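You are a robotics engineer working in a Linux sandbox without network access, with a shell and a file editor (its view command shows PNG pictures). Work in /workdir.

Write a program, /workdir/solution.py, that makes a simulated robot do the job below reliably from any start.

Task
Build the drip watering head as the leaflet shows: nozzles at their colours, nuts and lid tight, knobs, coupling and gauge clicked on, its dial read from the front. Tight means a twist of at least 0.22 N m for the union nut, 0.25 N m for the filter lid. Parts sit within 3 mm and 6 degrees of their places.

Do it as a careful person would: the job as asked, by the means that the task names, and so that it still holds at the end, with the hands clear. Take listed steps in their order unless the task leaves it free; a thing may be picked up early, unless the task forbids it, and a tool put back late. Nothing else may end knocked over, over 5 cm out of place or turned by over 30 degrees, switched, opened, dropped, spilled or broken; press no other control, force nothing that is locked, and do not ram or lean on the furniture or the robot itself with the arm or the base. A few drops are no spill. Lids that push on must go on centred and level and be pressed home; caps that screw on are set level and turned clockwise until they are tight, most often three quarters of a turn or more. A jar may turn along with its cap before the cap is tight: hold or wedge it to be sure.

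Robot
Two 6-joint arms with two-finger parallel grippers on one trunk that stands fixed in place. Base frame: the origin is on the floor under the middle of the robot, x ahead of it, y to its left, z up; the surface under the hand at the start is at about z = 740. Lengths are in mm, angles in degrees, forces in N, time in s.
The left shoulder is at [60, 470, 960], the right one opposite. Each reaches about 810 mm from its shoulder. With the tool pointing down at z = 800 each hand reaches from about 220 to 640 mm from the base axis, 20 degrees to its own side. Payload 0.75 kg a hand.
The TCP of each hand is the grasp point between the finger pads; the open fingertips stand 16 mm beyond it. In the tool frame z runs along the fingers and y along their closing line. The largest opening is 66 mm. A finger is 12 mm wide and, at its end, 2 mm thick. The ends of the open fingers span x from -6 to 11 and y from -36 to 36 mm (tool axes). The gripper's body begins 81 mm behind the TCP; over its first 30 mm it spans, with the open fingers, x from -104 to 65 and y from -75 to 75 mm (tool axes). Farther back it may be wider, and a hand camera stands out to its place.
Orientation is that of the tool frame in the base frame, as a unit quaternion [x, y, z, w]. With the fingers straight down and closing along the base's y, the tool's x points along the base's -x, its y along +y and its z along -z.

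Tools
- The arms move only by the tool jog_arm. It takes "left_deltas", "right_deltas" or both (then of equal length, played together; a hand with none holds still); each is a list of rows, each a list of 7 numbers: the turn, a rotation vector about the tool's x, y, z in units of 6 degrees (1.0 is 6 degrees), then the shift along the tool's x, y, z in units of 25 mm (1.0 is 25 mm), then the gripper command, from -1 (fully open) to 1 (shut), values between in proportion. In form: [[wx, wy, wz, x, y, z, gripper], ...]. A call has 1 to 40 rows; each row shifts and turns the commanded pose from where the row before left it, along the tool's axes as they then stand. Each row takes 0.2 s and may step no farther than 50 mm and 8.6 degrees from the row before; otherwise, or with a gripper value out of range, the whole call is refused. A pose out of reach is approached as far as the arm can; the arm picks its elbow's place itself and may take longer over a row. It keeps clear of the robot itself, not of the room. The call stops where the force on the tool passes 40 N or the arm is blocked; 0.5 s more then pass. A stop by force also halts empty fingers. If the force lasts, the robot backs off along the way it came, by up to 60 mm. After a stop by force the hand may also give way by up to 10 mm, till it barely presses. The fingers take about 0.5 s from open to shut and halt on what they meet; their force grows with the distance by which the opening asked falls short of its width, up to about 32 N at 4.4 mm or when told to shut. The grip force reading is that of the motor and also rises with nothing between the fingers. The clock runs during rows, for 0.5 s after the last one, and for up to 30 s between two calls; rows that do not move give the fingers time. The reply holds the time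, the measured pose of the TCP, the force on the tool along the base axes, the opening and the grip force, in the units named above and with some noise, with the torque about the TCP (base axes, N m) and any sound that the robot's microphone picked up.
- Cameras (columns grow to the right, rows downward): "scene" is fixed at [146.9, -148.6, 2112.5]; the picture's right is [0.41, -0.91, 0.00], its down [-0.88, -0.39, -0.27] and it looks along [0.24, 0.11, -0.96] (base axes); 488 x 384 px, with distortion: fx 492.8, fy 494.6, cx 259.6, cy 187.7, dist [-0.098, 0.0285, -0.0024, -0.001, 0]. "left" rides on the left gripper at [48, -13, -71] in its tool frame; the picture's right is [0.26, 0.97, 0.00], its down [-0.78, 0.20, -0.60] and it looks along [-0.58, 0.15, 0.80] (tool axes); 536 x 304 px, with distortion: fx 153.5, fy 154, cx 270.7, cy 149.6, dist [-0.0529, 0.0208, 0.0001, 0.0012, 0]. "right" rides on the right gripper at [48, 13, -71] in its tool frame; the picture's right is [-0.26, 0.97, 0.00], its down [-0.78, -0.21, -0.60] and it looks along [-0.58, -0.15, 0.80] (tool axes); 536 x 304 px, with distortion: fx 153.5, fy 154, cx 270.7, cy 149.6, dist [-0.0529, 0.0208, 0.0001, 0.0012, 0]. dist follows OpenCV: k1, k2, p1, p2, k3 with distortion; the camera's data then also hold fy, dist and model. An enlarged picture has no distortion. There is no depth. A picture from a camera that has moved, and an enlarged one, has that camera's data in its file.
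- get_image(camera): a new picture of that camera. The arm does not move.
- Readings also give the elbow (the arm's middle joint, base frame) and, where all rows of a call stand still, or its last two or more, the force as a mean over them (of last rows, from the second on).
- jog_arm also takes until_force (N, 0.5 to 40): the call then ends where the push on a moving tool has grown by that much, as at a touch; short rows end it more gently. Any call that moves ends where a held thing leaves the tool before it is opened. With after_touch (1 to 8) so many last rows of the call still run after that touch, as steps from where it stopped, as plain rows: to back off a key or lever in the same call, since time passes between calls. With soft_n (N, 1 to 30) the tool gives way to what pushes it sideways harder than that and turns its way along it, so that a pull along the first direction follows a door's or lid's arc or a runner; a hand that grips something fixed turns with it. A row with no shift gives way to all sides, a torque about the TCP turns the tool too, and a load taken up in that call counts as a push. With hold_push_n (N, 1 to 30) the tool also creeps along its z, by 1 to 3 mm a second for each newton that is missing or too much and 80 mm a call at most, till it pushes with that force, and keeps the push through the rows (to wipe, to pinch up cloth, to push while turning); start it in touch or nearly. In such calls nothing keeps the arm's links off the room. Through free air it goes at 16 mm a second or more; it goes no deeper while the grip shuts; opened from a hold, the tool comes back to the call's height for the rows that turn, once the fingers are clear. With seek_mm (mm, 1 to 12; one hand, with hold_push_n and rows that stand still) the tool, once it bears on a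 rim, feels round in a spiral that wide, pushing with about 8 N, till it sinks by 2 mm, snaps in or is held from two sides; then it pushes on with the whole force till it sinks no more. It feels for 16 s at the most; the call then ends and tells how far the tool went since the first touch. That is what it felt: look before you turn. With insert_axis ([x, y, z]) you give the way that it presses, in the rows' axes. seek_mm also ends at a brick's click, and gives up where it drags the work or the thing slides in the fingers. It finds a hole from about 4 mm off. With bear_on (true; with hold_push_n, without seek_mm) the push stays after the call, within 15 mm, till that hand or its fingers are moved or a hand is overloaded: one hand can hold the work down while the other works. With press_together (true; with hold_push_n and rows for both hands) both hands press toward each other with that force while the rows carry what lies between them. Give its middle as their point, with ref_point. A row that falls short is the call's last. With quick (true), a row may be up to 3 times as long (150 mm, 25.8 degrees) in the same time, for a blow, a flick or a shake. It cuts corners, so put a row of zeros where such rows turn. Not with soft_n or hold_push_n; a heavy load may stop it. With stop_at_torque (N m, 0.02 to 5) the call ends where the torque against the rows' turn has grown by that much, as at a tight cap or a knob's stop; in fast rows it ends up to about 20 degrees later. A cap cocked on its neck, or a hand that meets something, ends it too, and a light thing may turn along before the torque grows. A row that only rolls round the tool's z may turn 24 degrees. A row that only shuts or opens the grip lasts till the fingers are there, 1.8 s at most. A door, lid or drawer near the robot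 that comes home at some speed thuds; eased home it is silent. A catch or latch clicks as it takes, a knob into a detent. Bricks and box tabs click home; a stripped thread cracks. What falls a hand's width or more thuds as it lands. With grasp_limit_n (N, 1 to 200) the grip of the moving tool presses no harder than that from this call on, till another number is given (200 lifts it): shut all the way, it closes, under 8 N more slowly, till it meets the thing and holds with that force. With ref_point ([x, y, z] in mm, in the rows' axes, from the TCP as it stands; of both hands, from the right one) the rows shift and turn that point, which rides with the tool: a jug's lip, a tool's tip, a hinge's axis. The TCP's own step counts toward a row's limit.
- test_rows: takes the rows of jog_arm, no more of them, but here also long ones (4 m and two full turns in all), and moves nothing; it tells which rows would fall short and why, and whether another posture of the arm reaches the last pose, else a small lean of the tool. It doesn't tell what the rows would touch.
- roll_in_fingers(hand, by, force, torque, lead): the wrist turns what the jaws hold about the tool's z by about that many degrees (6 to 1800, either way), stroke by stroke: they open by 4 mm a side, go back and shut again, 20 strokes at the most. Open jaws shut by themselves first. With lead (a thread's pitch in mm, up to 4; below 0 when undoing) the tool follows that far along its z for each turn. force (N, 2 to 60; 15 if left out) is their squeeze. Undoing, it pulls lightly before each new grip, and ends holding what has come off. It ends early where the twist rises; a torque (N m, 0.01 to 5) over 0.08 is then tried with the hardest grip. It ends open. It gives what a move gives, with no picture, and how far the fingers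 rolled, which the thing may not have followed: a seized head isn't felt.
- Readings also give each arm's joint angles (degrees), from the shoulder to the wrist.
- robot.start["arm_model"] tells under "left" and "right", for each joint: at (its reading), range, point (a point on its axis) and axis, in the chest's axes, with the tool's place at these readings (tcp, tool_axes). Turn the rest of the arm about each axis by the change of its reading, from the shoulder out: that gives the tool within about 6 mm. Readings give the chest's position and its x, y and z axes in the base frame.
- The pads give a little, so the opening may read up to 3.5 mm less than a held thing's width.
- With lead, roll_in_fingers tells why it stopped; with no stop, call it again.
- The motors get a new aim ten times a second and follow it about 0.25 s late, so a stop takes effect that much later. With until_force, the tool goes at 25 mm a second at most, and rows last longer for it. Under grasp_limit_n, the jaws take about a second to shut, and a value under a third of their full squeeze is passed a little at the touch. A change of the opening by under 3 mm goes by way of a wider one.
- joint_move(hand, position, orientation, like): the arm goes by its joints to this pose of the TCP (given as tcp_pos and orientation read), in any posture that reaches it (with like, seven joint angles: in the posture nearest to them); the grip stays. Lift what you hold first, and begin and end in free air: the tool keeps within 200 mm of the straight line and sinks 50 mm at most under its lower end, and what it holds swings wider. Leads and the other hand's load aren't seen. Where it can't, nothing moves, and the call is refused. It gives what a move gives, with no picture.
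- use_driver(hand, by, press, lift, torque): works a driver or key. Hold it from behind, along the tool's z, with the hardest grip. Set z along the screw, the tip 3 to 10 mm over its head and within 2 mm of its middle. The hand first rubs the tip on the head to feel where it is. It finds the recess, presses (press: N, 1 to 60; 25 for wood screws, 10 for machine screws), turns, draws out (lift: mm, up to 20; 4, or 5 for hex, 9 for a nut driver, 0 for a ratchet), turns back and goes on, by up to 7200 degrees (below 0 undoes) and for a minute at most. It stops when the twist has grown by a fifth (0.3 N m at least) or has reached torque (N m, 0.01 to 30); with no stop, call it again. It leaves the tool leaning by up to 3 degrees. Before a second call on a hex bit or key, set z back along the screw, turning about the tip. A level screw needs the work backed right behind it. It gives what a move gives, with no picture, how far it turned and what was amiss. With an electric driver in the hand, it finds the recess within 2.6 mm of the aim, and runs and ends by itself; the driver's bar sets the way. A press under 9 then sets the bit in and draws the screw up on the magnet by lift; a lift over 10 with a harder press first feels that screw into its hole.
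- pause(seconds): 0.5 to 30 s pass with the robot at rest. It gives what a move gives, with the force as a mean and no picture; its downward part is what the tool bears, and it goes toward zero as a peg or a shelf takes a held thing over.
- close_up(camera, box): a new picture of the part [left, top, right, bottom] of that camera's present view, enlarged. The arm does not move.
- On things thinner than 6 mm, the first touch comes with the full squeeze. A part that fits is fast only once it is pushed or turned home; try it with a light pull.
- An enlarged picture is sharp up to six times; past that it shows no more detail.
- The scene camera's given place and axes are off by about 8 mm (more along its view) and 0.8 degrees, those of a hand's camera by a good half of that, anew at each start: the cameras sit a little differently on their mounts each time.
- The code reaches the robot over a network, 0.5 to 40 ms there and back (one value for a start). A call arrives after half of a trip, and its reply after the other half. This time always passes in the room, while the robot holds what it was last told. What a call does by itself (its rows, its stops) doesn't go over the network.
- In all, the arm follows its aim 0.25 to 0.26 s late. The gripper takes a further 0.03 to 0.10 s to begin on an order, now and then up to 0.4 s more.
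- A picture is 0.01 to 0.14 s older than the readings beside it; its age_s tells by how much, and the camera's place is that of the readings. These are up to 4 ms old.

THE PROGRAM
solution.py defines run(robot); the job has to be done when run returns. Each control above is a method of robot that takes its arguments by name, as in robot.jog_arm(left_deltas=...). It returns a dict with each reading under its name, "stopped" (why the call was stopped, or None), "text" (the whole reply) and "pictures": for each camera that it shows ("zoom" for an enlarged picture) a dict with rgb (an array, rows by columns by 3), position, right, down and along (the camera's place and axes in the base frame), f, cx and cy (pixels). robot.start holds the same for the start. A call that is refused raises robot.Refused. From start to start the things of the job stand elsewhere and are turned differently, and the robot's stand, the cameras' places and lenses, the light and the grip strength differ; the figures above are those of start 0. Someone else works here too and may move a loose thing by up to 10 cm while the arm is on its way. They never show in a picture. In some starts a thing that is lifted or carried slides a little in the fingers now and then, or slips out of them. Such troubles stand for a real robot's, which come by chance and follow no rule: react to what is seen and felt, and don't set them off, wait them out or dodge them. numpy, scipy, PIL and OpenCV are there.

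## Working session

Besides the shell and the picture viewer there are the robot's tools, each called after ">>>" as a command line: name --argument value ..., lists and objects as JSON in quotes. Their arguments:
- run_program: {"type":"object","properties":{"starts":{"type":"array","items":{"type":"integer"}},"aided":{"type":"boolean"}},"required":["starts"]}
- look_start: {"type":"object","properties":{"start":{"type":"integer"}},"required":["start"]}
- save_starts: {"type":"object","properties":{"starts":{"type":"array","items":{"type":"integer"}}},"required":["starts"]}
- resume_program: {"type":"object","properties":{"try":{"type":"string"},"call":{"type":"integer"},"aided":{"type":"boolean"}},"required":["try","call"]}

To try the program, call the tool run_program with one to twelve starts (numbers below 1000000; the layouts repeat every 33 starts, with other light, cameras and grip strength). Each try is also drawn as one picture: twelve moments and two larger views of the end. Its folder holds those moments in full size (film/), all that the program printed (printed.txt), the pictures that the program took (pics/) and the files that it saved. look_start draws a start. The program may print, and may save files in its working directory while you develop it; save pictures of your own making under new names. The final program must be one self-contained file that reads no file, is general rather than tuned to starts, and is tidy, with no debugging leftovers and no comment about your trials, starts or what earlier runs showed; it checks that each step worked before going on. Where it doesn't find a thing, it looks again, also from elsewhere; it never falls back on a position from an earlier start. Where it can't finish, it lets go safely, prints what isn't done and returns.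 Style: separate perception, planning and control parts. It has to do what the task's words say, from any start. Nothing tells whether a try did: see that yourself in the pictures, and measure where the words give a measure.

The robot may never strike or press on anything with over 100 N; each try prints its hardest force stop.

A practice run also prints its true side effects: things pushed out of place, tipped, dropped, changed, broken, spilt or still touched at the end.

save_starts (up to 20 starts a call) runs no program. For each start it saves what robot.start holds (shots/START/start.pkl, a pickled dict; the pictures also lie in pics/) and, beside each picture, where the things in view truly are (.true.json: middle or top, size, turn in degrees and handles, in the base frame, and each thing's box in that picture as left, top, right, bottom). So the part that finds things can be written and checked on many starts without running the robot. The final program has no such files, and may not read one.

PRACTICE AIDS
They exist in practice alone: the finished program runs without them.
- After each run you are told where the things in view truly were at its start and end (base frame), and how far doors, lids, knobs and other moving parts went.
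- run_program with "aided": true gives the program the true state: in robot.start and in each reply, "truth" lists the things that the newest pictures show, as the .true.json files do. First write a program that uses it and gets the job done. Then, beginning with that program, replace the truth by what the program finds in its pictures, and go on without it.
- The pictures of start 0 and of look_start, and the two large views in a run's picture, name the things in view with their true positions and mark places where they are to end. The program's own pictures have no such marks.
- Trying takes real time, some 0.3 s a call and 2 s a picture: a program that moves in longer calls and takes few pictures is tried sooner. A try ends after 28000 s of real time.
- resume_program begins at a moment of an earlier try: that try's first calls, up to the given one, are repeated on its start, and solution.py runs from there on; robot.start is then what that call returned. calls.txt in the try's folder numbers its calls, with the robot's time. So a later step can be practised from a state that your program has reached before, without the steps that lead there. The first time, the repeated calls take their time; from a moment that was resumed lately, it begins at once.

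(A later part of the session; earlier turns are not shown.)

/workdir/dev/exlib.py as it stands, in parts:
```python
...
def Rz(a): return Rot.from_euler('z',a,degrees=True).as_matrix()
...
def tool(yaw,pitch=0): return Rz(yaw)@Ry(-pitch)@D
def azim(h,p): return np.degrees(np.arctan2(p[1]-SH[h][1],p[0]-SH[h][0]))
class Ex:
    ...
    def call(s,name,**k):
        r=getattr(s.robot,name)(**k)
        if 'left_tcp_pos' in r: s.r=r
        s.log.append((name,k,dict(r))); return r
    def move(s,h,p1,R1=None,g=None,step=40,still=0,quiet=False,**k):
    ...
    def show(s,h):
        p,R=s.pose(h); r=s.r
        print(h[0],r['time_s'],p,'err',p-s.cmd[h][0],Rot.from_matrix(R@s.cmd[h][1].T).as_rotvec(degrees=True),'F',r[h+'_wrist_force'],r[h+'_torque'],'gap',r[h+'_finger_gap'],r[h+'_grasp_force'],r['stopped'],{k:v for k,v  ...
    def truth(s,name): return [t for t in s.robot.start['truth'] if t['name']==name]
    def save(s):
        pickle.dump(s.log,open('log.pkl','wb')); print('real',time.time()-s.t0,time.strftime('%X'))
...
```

View /workdir/dev/t.png

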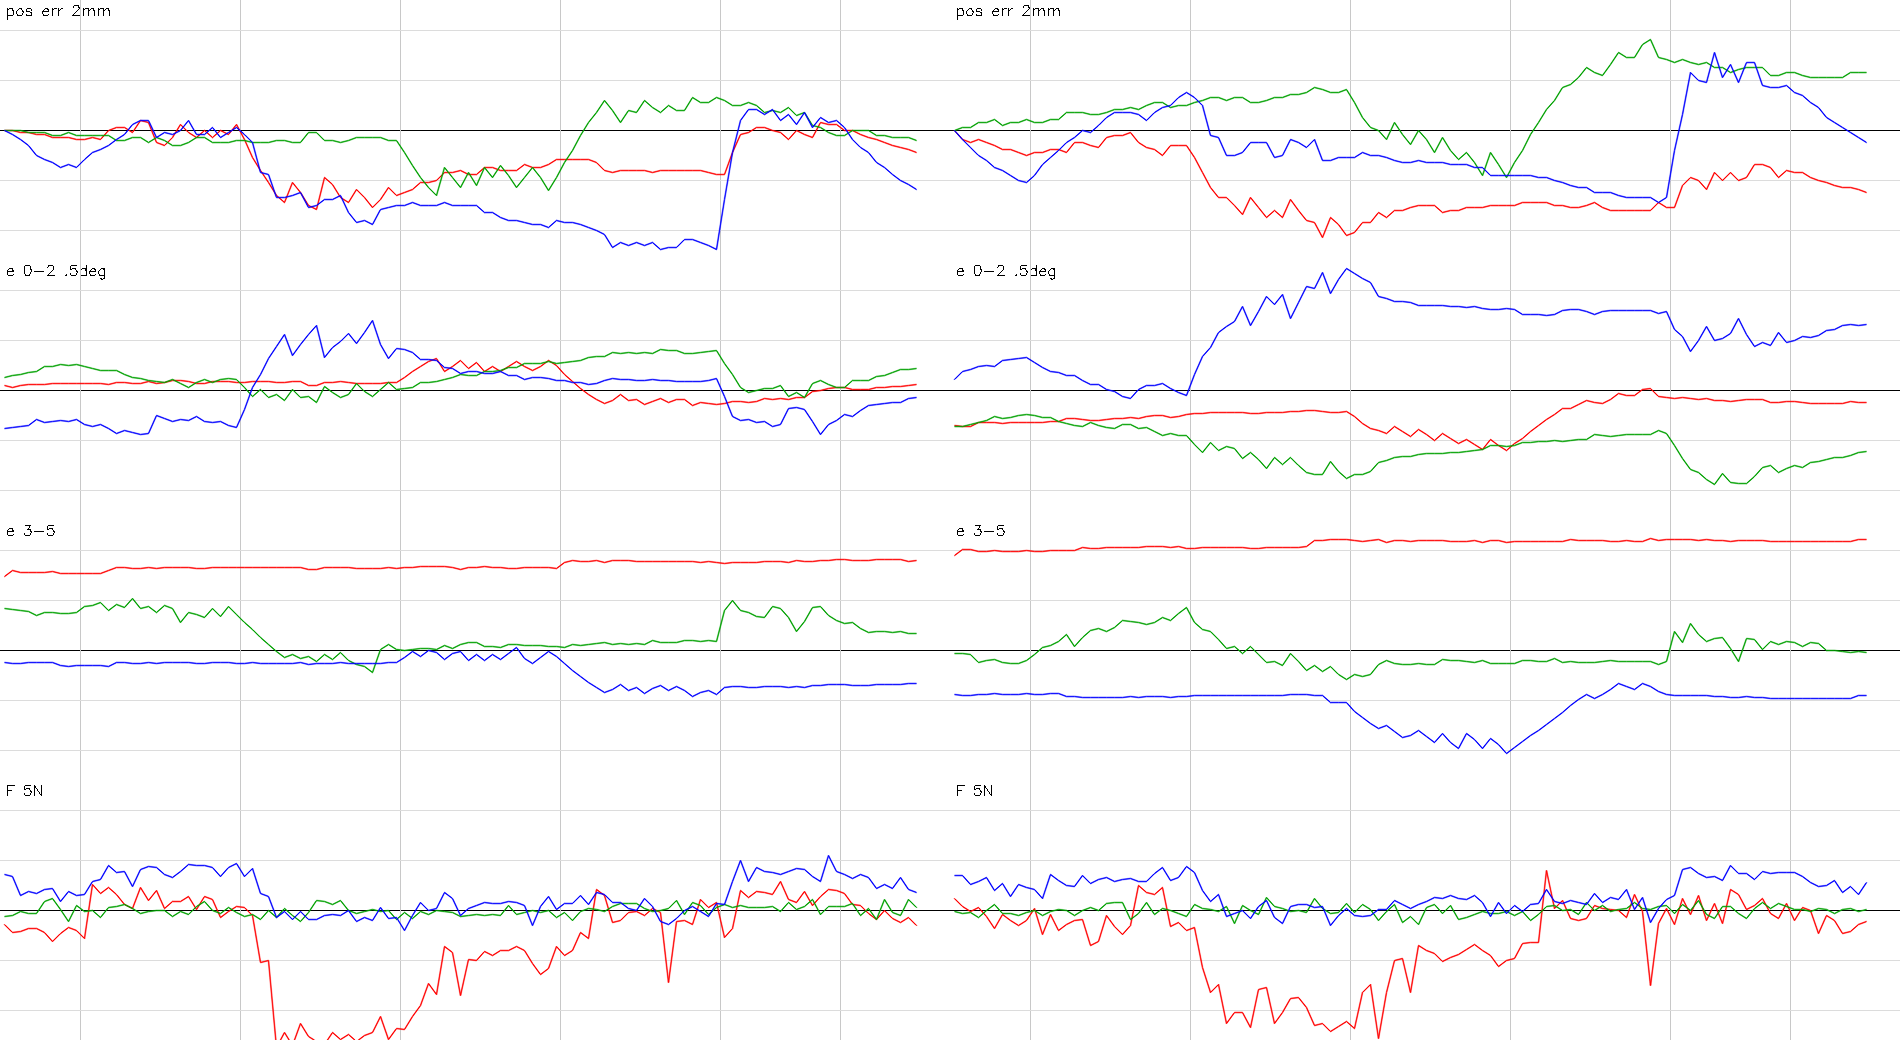

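View /workdir/dev/t2.png

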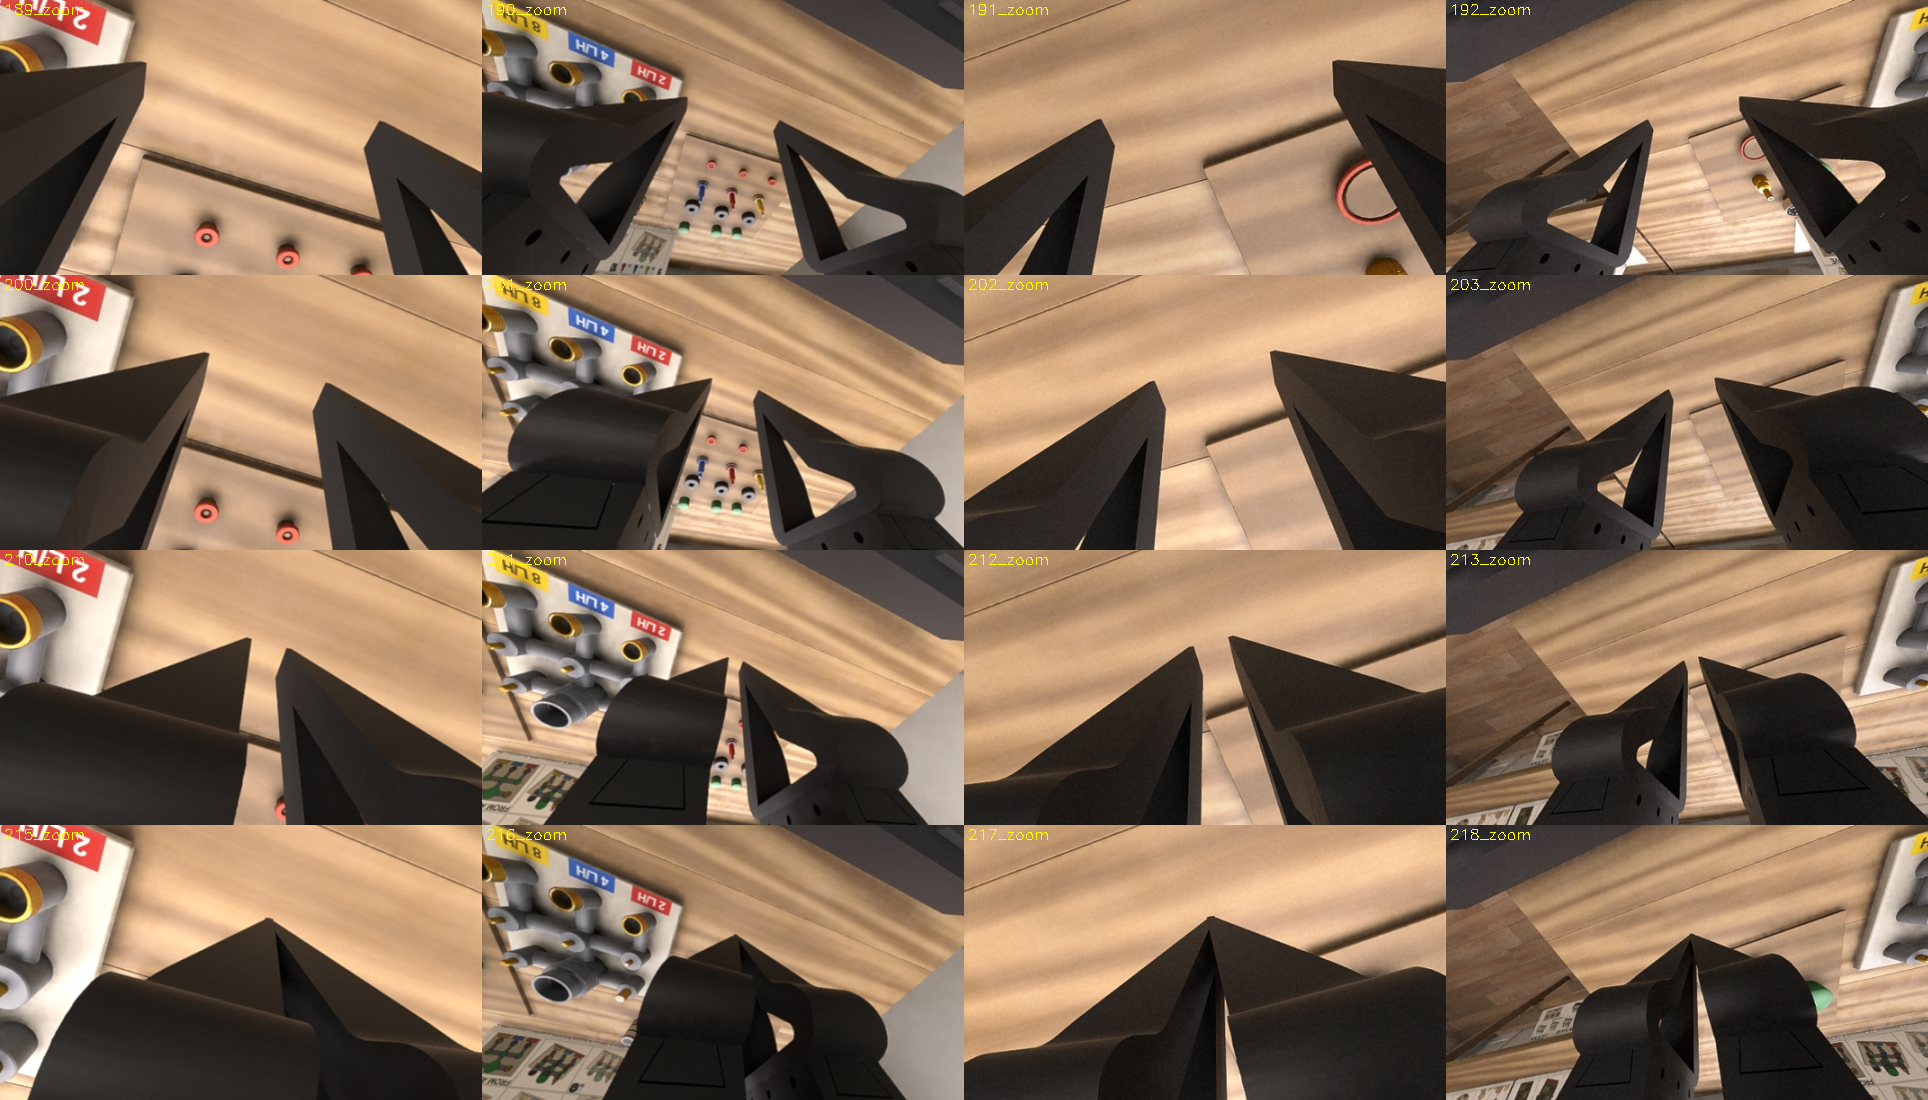

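```bash
cd /workdir; cat > dev/ex5.py <<'E'
def run(robot):
    e=Ex(robot); h='left'
    t=e.truth('manifold plate')[0]; c=np.r_[t['centre'][:2],740.]
    W=lambda P: np.array(P,float)@Rz(t['yaw']).T+c
    def tr(): 
        r=e.call('get_image',camera='scene'); print([(t['centre'],t['yaw'],t['tilt']) for t in r['truth'] if t['name']=='manifold plate'])
    e.move('right',[300,-400,1000],tool(0),quiet=True)
    p=W([0,1.6,48]); R=tool(azim(h,p),18)
    e.move(h,p+[-20,20,150],R);e.move(h,p+[0,0,50],R);e.move(h,p,R,step=10,still=2); e.call('close_up',camera=h,box=[170,80,370,200])
    e.move(h,p,R,g=1,still=3); tr()
    for i in range(6):
        p=p+[-20,0,0]; e.move(h,p,tool(azim(h,p),18-3*i),step=5); tr()
    R=e.cmd[h][1]
    for i in range(3):
        R=Rz(-20)@R; e.move(h,p,R); tr()
    e.move(h,p+[0,0,30],R,step=5);tr(); e.call('pause',seconds=2); e.show(h)
    e.move(h,p,R,step=5);tr()
    e.move(h,p,R,g=-.5,still=3);e.move(h,p+[0,0,100],R);tr()
    e.save()
E
(cat dev/exlib.py dev/ex5.py) > solution.py
```

```text
(no output)
```

>>> run_program --starts '[3]' --aided true

```text
start 3: the program ran to its end; ended at 29 s after 33 calls; force stops 1, the hardest at 40 N; side effects: none; picture: runs/010_start3/film.png
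truly, at the start (base frame, mm): manifold plate middle [506.0, 44.0, 779.0], turned -96.0 degrees; rubber seal middle [440.0, 400.0, 757.0], turned -90.0 degrees; red nozzle middle [505.0, 330.0, 771.0], turned -90.0 degrees; rubber seal middle [440.0, 330.0, 757.0], turned -90.0 degrees; blue nozzle middle [505.0, 260.0, 771.0], turned -90.0 degrees; rubber seal middle [440.0, 260.0, 757.0], turned -90.0 degrees; yellow nozzle middle [505.0, 400.0, 771.0], turned -90.0 degrees; filter screen middle [408.0, -143.0, 772.0], turned -26.0 degrees; filter gasket middle [455.0, -260.0, 757.0], turned -90.0 degrees; union nut middle [575.0, 405.0, 756.0], turned -90.0 degrees; valve knob middle [643.0, 400.0, 758.0], turned -90.0 degrees; union nut middle [575.0, 330.0, 756.0], turned -90.0 degrees; valve knob middle [643.0, 330.0, 758.0], turned -90.0 degrees; union nut middle [575.0, 255.0, 756.0], turned -90.0 degrees; valve knob middle [661.0, 251.0, 758.0], turned 171.0 degrees; filter lid middle [545.0, -170.0, 763.0], turned -90.0 degrees
truly, at the end (base frame, mm): manifold plate middle [466.0, 64.0, 779.0], turned -96.0 degrees; rubber seal middle [440.0, 400.0, 757.0], turned -90.0 degrees; red nozzle middle [505.0, 330.0, 771.0], turned -90.0 degrees; rubber seal middle [440.0, 330.0, 757.0], turned -90.0 degrees; blue nozzle middle [505.0, 260.0, 771.0], turned -90.0 degrees; rubber seal middle [440.0, 260.0, 757.0], turned -90.0 degrees; yellow nozzle middle [505.0, 400.0, 771.0], turned -90.0 degrees; filter screen middle [408.0, -143.0, 772.0], turned -26.0 degrees; filter gasket middle [455.0, -260.0, 757.0], turned -90.0 degrees; union nut middle [575.0, 405.0, 756.0], turned -90.0 degrees; valve knob middle [643.0, 400.0, 758.0], turned -90.0 degrees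; union nut middle [575.0, 330.0, 756.0], turned -90.0 degrees; valve knob middle [643.0, 330.0, 758.0], turned -90.0 degrees; union nut middle [575.0, 255.0, 756.0], turned -90.0 degrees; valve knob middle [661.0, 251.0, 758.0], turned 171.0 degrees; filter lid middle [545.0, -170.0, 763.0], turned -90.0 degrees
6.04] F [16.5, -11.4, 0.5] [-0.77, -0.33, -0.04] gap 30.6 33.6 None {'stops so far': '1, the hardest at 40 N'}
[([496.0, 51.0, 780.0], -96.0, 0)]
l 13.6 [491.8  61.2 793.2] err [64.21 17.37  5.2 ] [-4.86 -5.09  7.24] F [27.6, -18.1, -0.5] [-0.45, -0.16, 0.17] gap 30.6 32.8 None {'stops so far': '1, the hardest at 40 N'}
[([488.0, 56.0, 779.0], -96.0, 0)]
l 14.9 [481.2  66.9 793.9] err [73.61 23.07  5.9 ] [-4.83 -5.38  7.97] F [28.0, -16.7, 0.1] [-0.44, -0.14, 0.13] gap 30.9 33.5 None {'stops so far': '1, the hardest at 40 N'}
[([478.0, 61.0, 779.0], -96.0, 0)]
l 16.3 [470.4  71.4 794.3] err [82.81 27.57  6.3 ] [-4.66 -5.74  8.72] F [30.4, -15.4, -0.3] [-0.52, 0.06, 0.04] gap 30.9 33.0 None {'stops so far': '1, the hardest at 40 N'}
[([467.0, 65.0, 779.0], -96.0, 0)]
l 17.4 [468.1  74.2 795.2] err [80.51 30.37  7.2 ] [-4.01 -5.53 11.37] F [24.2, -10.7, 0.6] [-0.01, 0.25, 0.43] gap 30.9 32.8 None {'stops so far': '1, the hardest at 40 N'}
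[([467.0, 65.0, 779.0], -96.0, 0)]
l 18.6 [467.9  82.2 794.5] err [80.31 38.37  6.5 ] [-2.8  -5.12  9.24] F [3.6, 13.1, 2.4] [-0.21, -0.46, -0.01] gap 26.9 33.3 None {'stops so far': '1, the hardest at 40 N'}
[([466.0, 65.0, 779.0], -96.0, 0)]
l 19.9 [471.7  89.  795.8] err [84.11 45.17  7.8 ] [-2.31 -5.3  11.45] F [8.4, -8.1, 0.7] [0.18, 0.23, -0.03] gap 0.0 22.7 stopped in row 3 (left hand): the held thing left the tool; the commanded pose is now the measured one {'stops so far': '1, the hardest at 40 N'}
[([466.0, 64.0, 779.0], -96.0, 0)]
l 21.8 [469.2  91.6 815.4] err [81.61 47.77 -2.6 ] [-2.05 -4.85 11.53] F [12.3, -11.0, -5.3] [-0.26, -0.14, -0.01] gap 0.0 23.2 None {'stops so far': '1, the hardest at 40 N'}
[([466.0, 64.0, 779.0], -96.0, 0)]
l 24.3 [468.8  91.7 815.9] err [81.21 47.87 -2.1 ] [-1.86 -4.72 11.53] F [7.0, -6.8, -4.8] [-0.21, -0.18, -0.02] gap 0.0 22.8 None {'stops so far': '1, the hardest at 40 N'}
l 26.0 [472.4  88.1 803.9] err [84.81 44.27 15.9 ] [-2.89 -5.68 11.54] F [0.2, 0.1, 3.7] [0.18, 0.27, -0.01] gap 0.0 22.7 None {'stops so far': '1, the hardest at 40 N'}
[([466.0, 64.0, 779.0], -96.0, 0)]
l 27.6 [472.2  89.  801.3] err [84.61 45.17 13.3 ] [-2.63 -5.65 11.46] F [-1.4, 1.8, 2.8] [-0.06, 0.06, 0.0] gap 50.0 0.0 None {'stops so far': '1, the hardest at 40 N'}
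l 28.7 [460.4  96.7 880.3] err [72.81 52.87 -7.7 ] [-1.13 -4.37 11.51] F [-0.1, 0.3, -7.0] [-0.12, -0.24, -0.02] gap 50.0 0.1 None {'stops so far': '1, the hardest at 40 N'}
[([466.0, 64.0, 779.0], -96.0, 0)]
real 39.78683400154114 12:34:05
```

```bash
cd /workdir; cat runs/010*/printed.txt
```

```text
l 3.9 [483.9  65.7 936.7] err [-3.69  1.87 -1.3 ] [ 0.36  0.5  -0.15] F [-12.0, 11.8, -1.1] [0.29, 0.17, -0.01] gap 66.0 0.1 None {}
l 5.0 [505.1  46.2 836.6] err [-2.49  2.37 -1.4 ] [ 0.35  0.52 -0.  ] F [-13.7, 12.5, 0.9] [0.26, 0.19, -0.02] gap 66.0 0.1 None {}
l 6.9 [509.1  42.2 793.6] err [ 1.51 -1.63  5.6 ] [-0.32 -0.23 -0.08] F [3.1, -3.2, 3.2] [0.26, 0.16, 0.0] gap 66.0 0.1 None {}
l 8.4 [512.5  46.1 792.8] err [4.91 2.27 4.8 ] [-0.18 -0.39  0.21] F [-6.6, 7.8, 4.0] [-0.3, -0.11, -0.1] gap 30.9 32.8 None {}
[([507.0, 44.0, 779.0], -96.0, 0)]
l 9.7 [509.7  48.8 793. ] err [22.11  4.97  5.  ] [-1.53 -1.54  2.25] F [29.2, -22.4, -0.6] [-0.2, 0.48, -0.04] gap 30.9 33.3 None {}
[([504.0, 45.0, 779.0], -96.0, 0)]
l 10.9 [503.4  52.8 792.6] err [35.81  8.97  4.6 ] [-2.89 -2.72  3.79] F [1.4, -2.2, 2.5] [0.34, 0.15, -0.03] gap 30.6 33.1 stopped in row 4 (left hand): the force on the tool passed its limit at 40 N (the readings are from after the stop); the commanded pose is now the measured one {'stops so far': '1, the hardest at 40 N'}
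[([498.0, 50.0, 779.0], -96.0, 0)]
l 12.3 [500.7  55.2 793.2] err [53.11 11.37  5.2 ] [-4.51 -4.24  6.04] F [16.5, -11.4, 0.5] [-0.77, -0.33, -0.04] gap 30.6 33.6 None {'stops so far': '1, the hardest at 40 N'}
[([496.0, 51.0, 780.0], -96.0, 0)]
l 13.6 [491.8  61.2 793.2] err [64.21 17.37  5.2 ] [-4.86 -5.09  7.24] F [27.6, -18.1, -0.5] [-0.45, -0.16, 0.17] gap 30.6 32.8 None {'stops so far': '1, the hardest at 40 N'}
[([488.0, 56.0, 779.0], -96.0, 0)]
l 14.9 [481.2  66.9 793.9] err [73.61 23.07  5.9 ] [-4.83 -5.38  7.97] F [28.0, -16.7, 0.1] [-0.44, -0.14, 0.13] gap 30.9 33.5 None {'stops so far': '1, the hardest at 40 N'}
[([478.0, 61.0, 779.0], -96.0, 0)]
l 16.3 [470.4  71.4 794.3] err [82.81 27.57  6.3 ] [-4.66 -5.74  8.72] F [30.4, -15.4, -0.3] [-0.52, 0.06, 0.04] gap 30.9 33.0 None {'stops so far': '1, the hardest at 40 N'}
[([467.0, 65.0, 779.0], -96.0, 0)]
l 17.4 [468.1  74.2 795.2] err [80.51 30.37  7.2 ] [-4.01 -5.53 11.37] F [24.2, -10.7, 0.6] [-0.01, 0.25, 0.43] gap 30.9 32.8 None {'stops so far': '1, the hardest at 40 N'}
[([467.0, 65.0, 779.0], -96.0, 0)]
l 18.6 [467.9  82.2 794.5] err [80.31 38.37  6.5 ] [-2.8  -5.12  9.24] F [3.6, 13.1, 2.4] [-0.21, -0.46, -0.01] gap 26.9 33.3 None {'stops so far': '1, the hardest at 40 N'}
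[([466.0, 65.0, 779.0], -96.0, 0)]
l 19.9 [471.7  89.  795.8] err [84.11 45.17  7.8 ] [-2.31 -5.3  11.45] F [8.4, -8.1, 0.7] [0.18, 0.23, -0.03] gap 0.0 22.7 stopped in row 3 (left hand): the held thing left the tool; the commanded pose is now the measured one {'stops so far': '1, the hardest at 40 N'}
[([466.0, 64.0, 779.0], -96.0, 0)]
l 21.8 [469.2  91.6 815.4] err [81.61 47.77 -2.6 ] [-2.05 -4.85 11.53] F [12.3, -11.0, -5.3] [-0.26, -0.14, -0.01] gap 0.0 23.2 None {'stops so far': '1, the hardest at 40 N'}
[([466.0, 64.0, 779.0], -96.0, 0)]
l 24.3 [468.8  91.7 815.9] err [81.21 47.87 -2.1 ] [-1.86 -4.72 11.53] F [7.0, -6.8, -4.8] [-0.21, -0.18, -0.02] gap 0.0 22.8 None {'stops so far': '1, the hardest at 40 N'}
l 26.0 [472.4  88.1 803.9] err [84.81 44.27 15.9 ] [-2.89 -5.68 11.54] F [0.2, 0.1, 3.7] [0.18, 0.27, -0.01] gap 0.0 22.7 None {'stops so far': '1, the hardest at 40 N'}
[([466.0, 64.0, 779.0], -96.0, 0)]
l 27.6 [472.2  89.  801.3] err [84.61 45.17 13.3 ] [-2.63 -5.65 11.46] F [-1.4, 1.8, 2.8] [-0.06, 0.06, 0.0] gap 50.0 0.0 None {'stops so far': '1, the hardest at 40 N'}
l 28.7 [460.4  96.7 880.3] err [72.81 52.87 -7.7 ] [-1.13 -4.37 11.51] F [-0.1, 0.3, -7.0] [-0.12, -0.24, -0.02] gap 50.0 0.1 None {'stops so far': '1, the hardest at 40 N'}
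[([466.0, 64.0, 779.0], -96.0, 0)]
real 39.78683400154114 12:34:05
```

```bash
cd /workdir; ls dev runs
```

```text
dev:
ba0.py
ba1.py
ba2.py
cal.pkl
cal1.py
edge0.py
ex1.py
ex2.py
ex3.py
ex4.py
ex5.py
exlib.py
fr1.py
fr2.py
fr3.py
kin0.py
m1.png
m2.png
m3.png
m4.png
mont.py
par.pkl
par2.pkl
poses0.pkl
t.png
t2.png
tile.py

runs:
002_start1
004_start7
005_start0
006_start0
006_start11
006_start16
006_start25
007_start11
007_start29
007_start44
008_start11
008_start29
009_start0
010_start3
```

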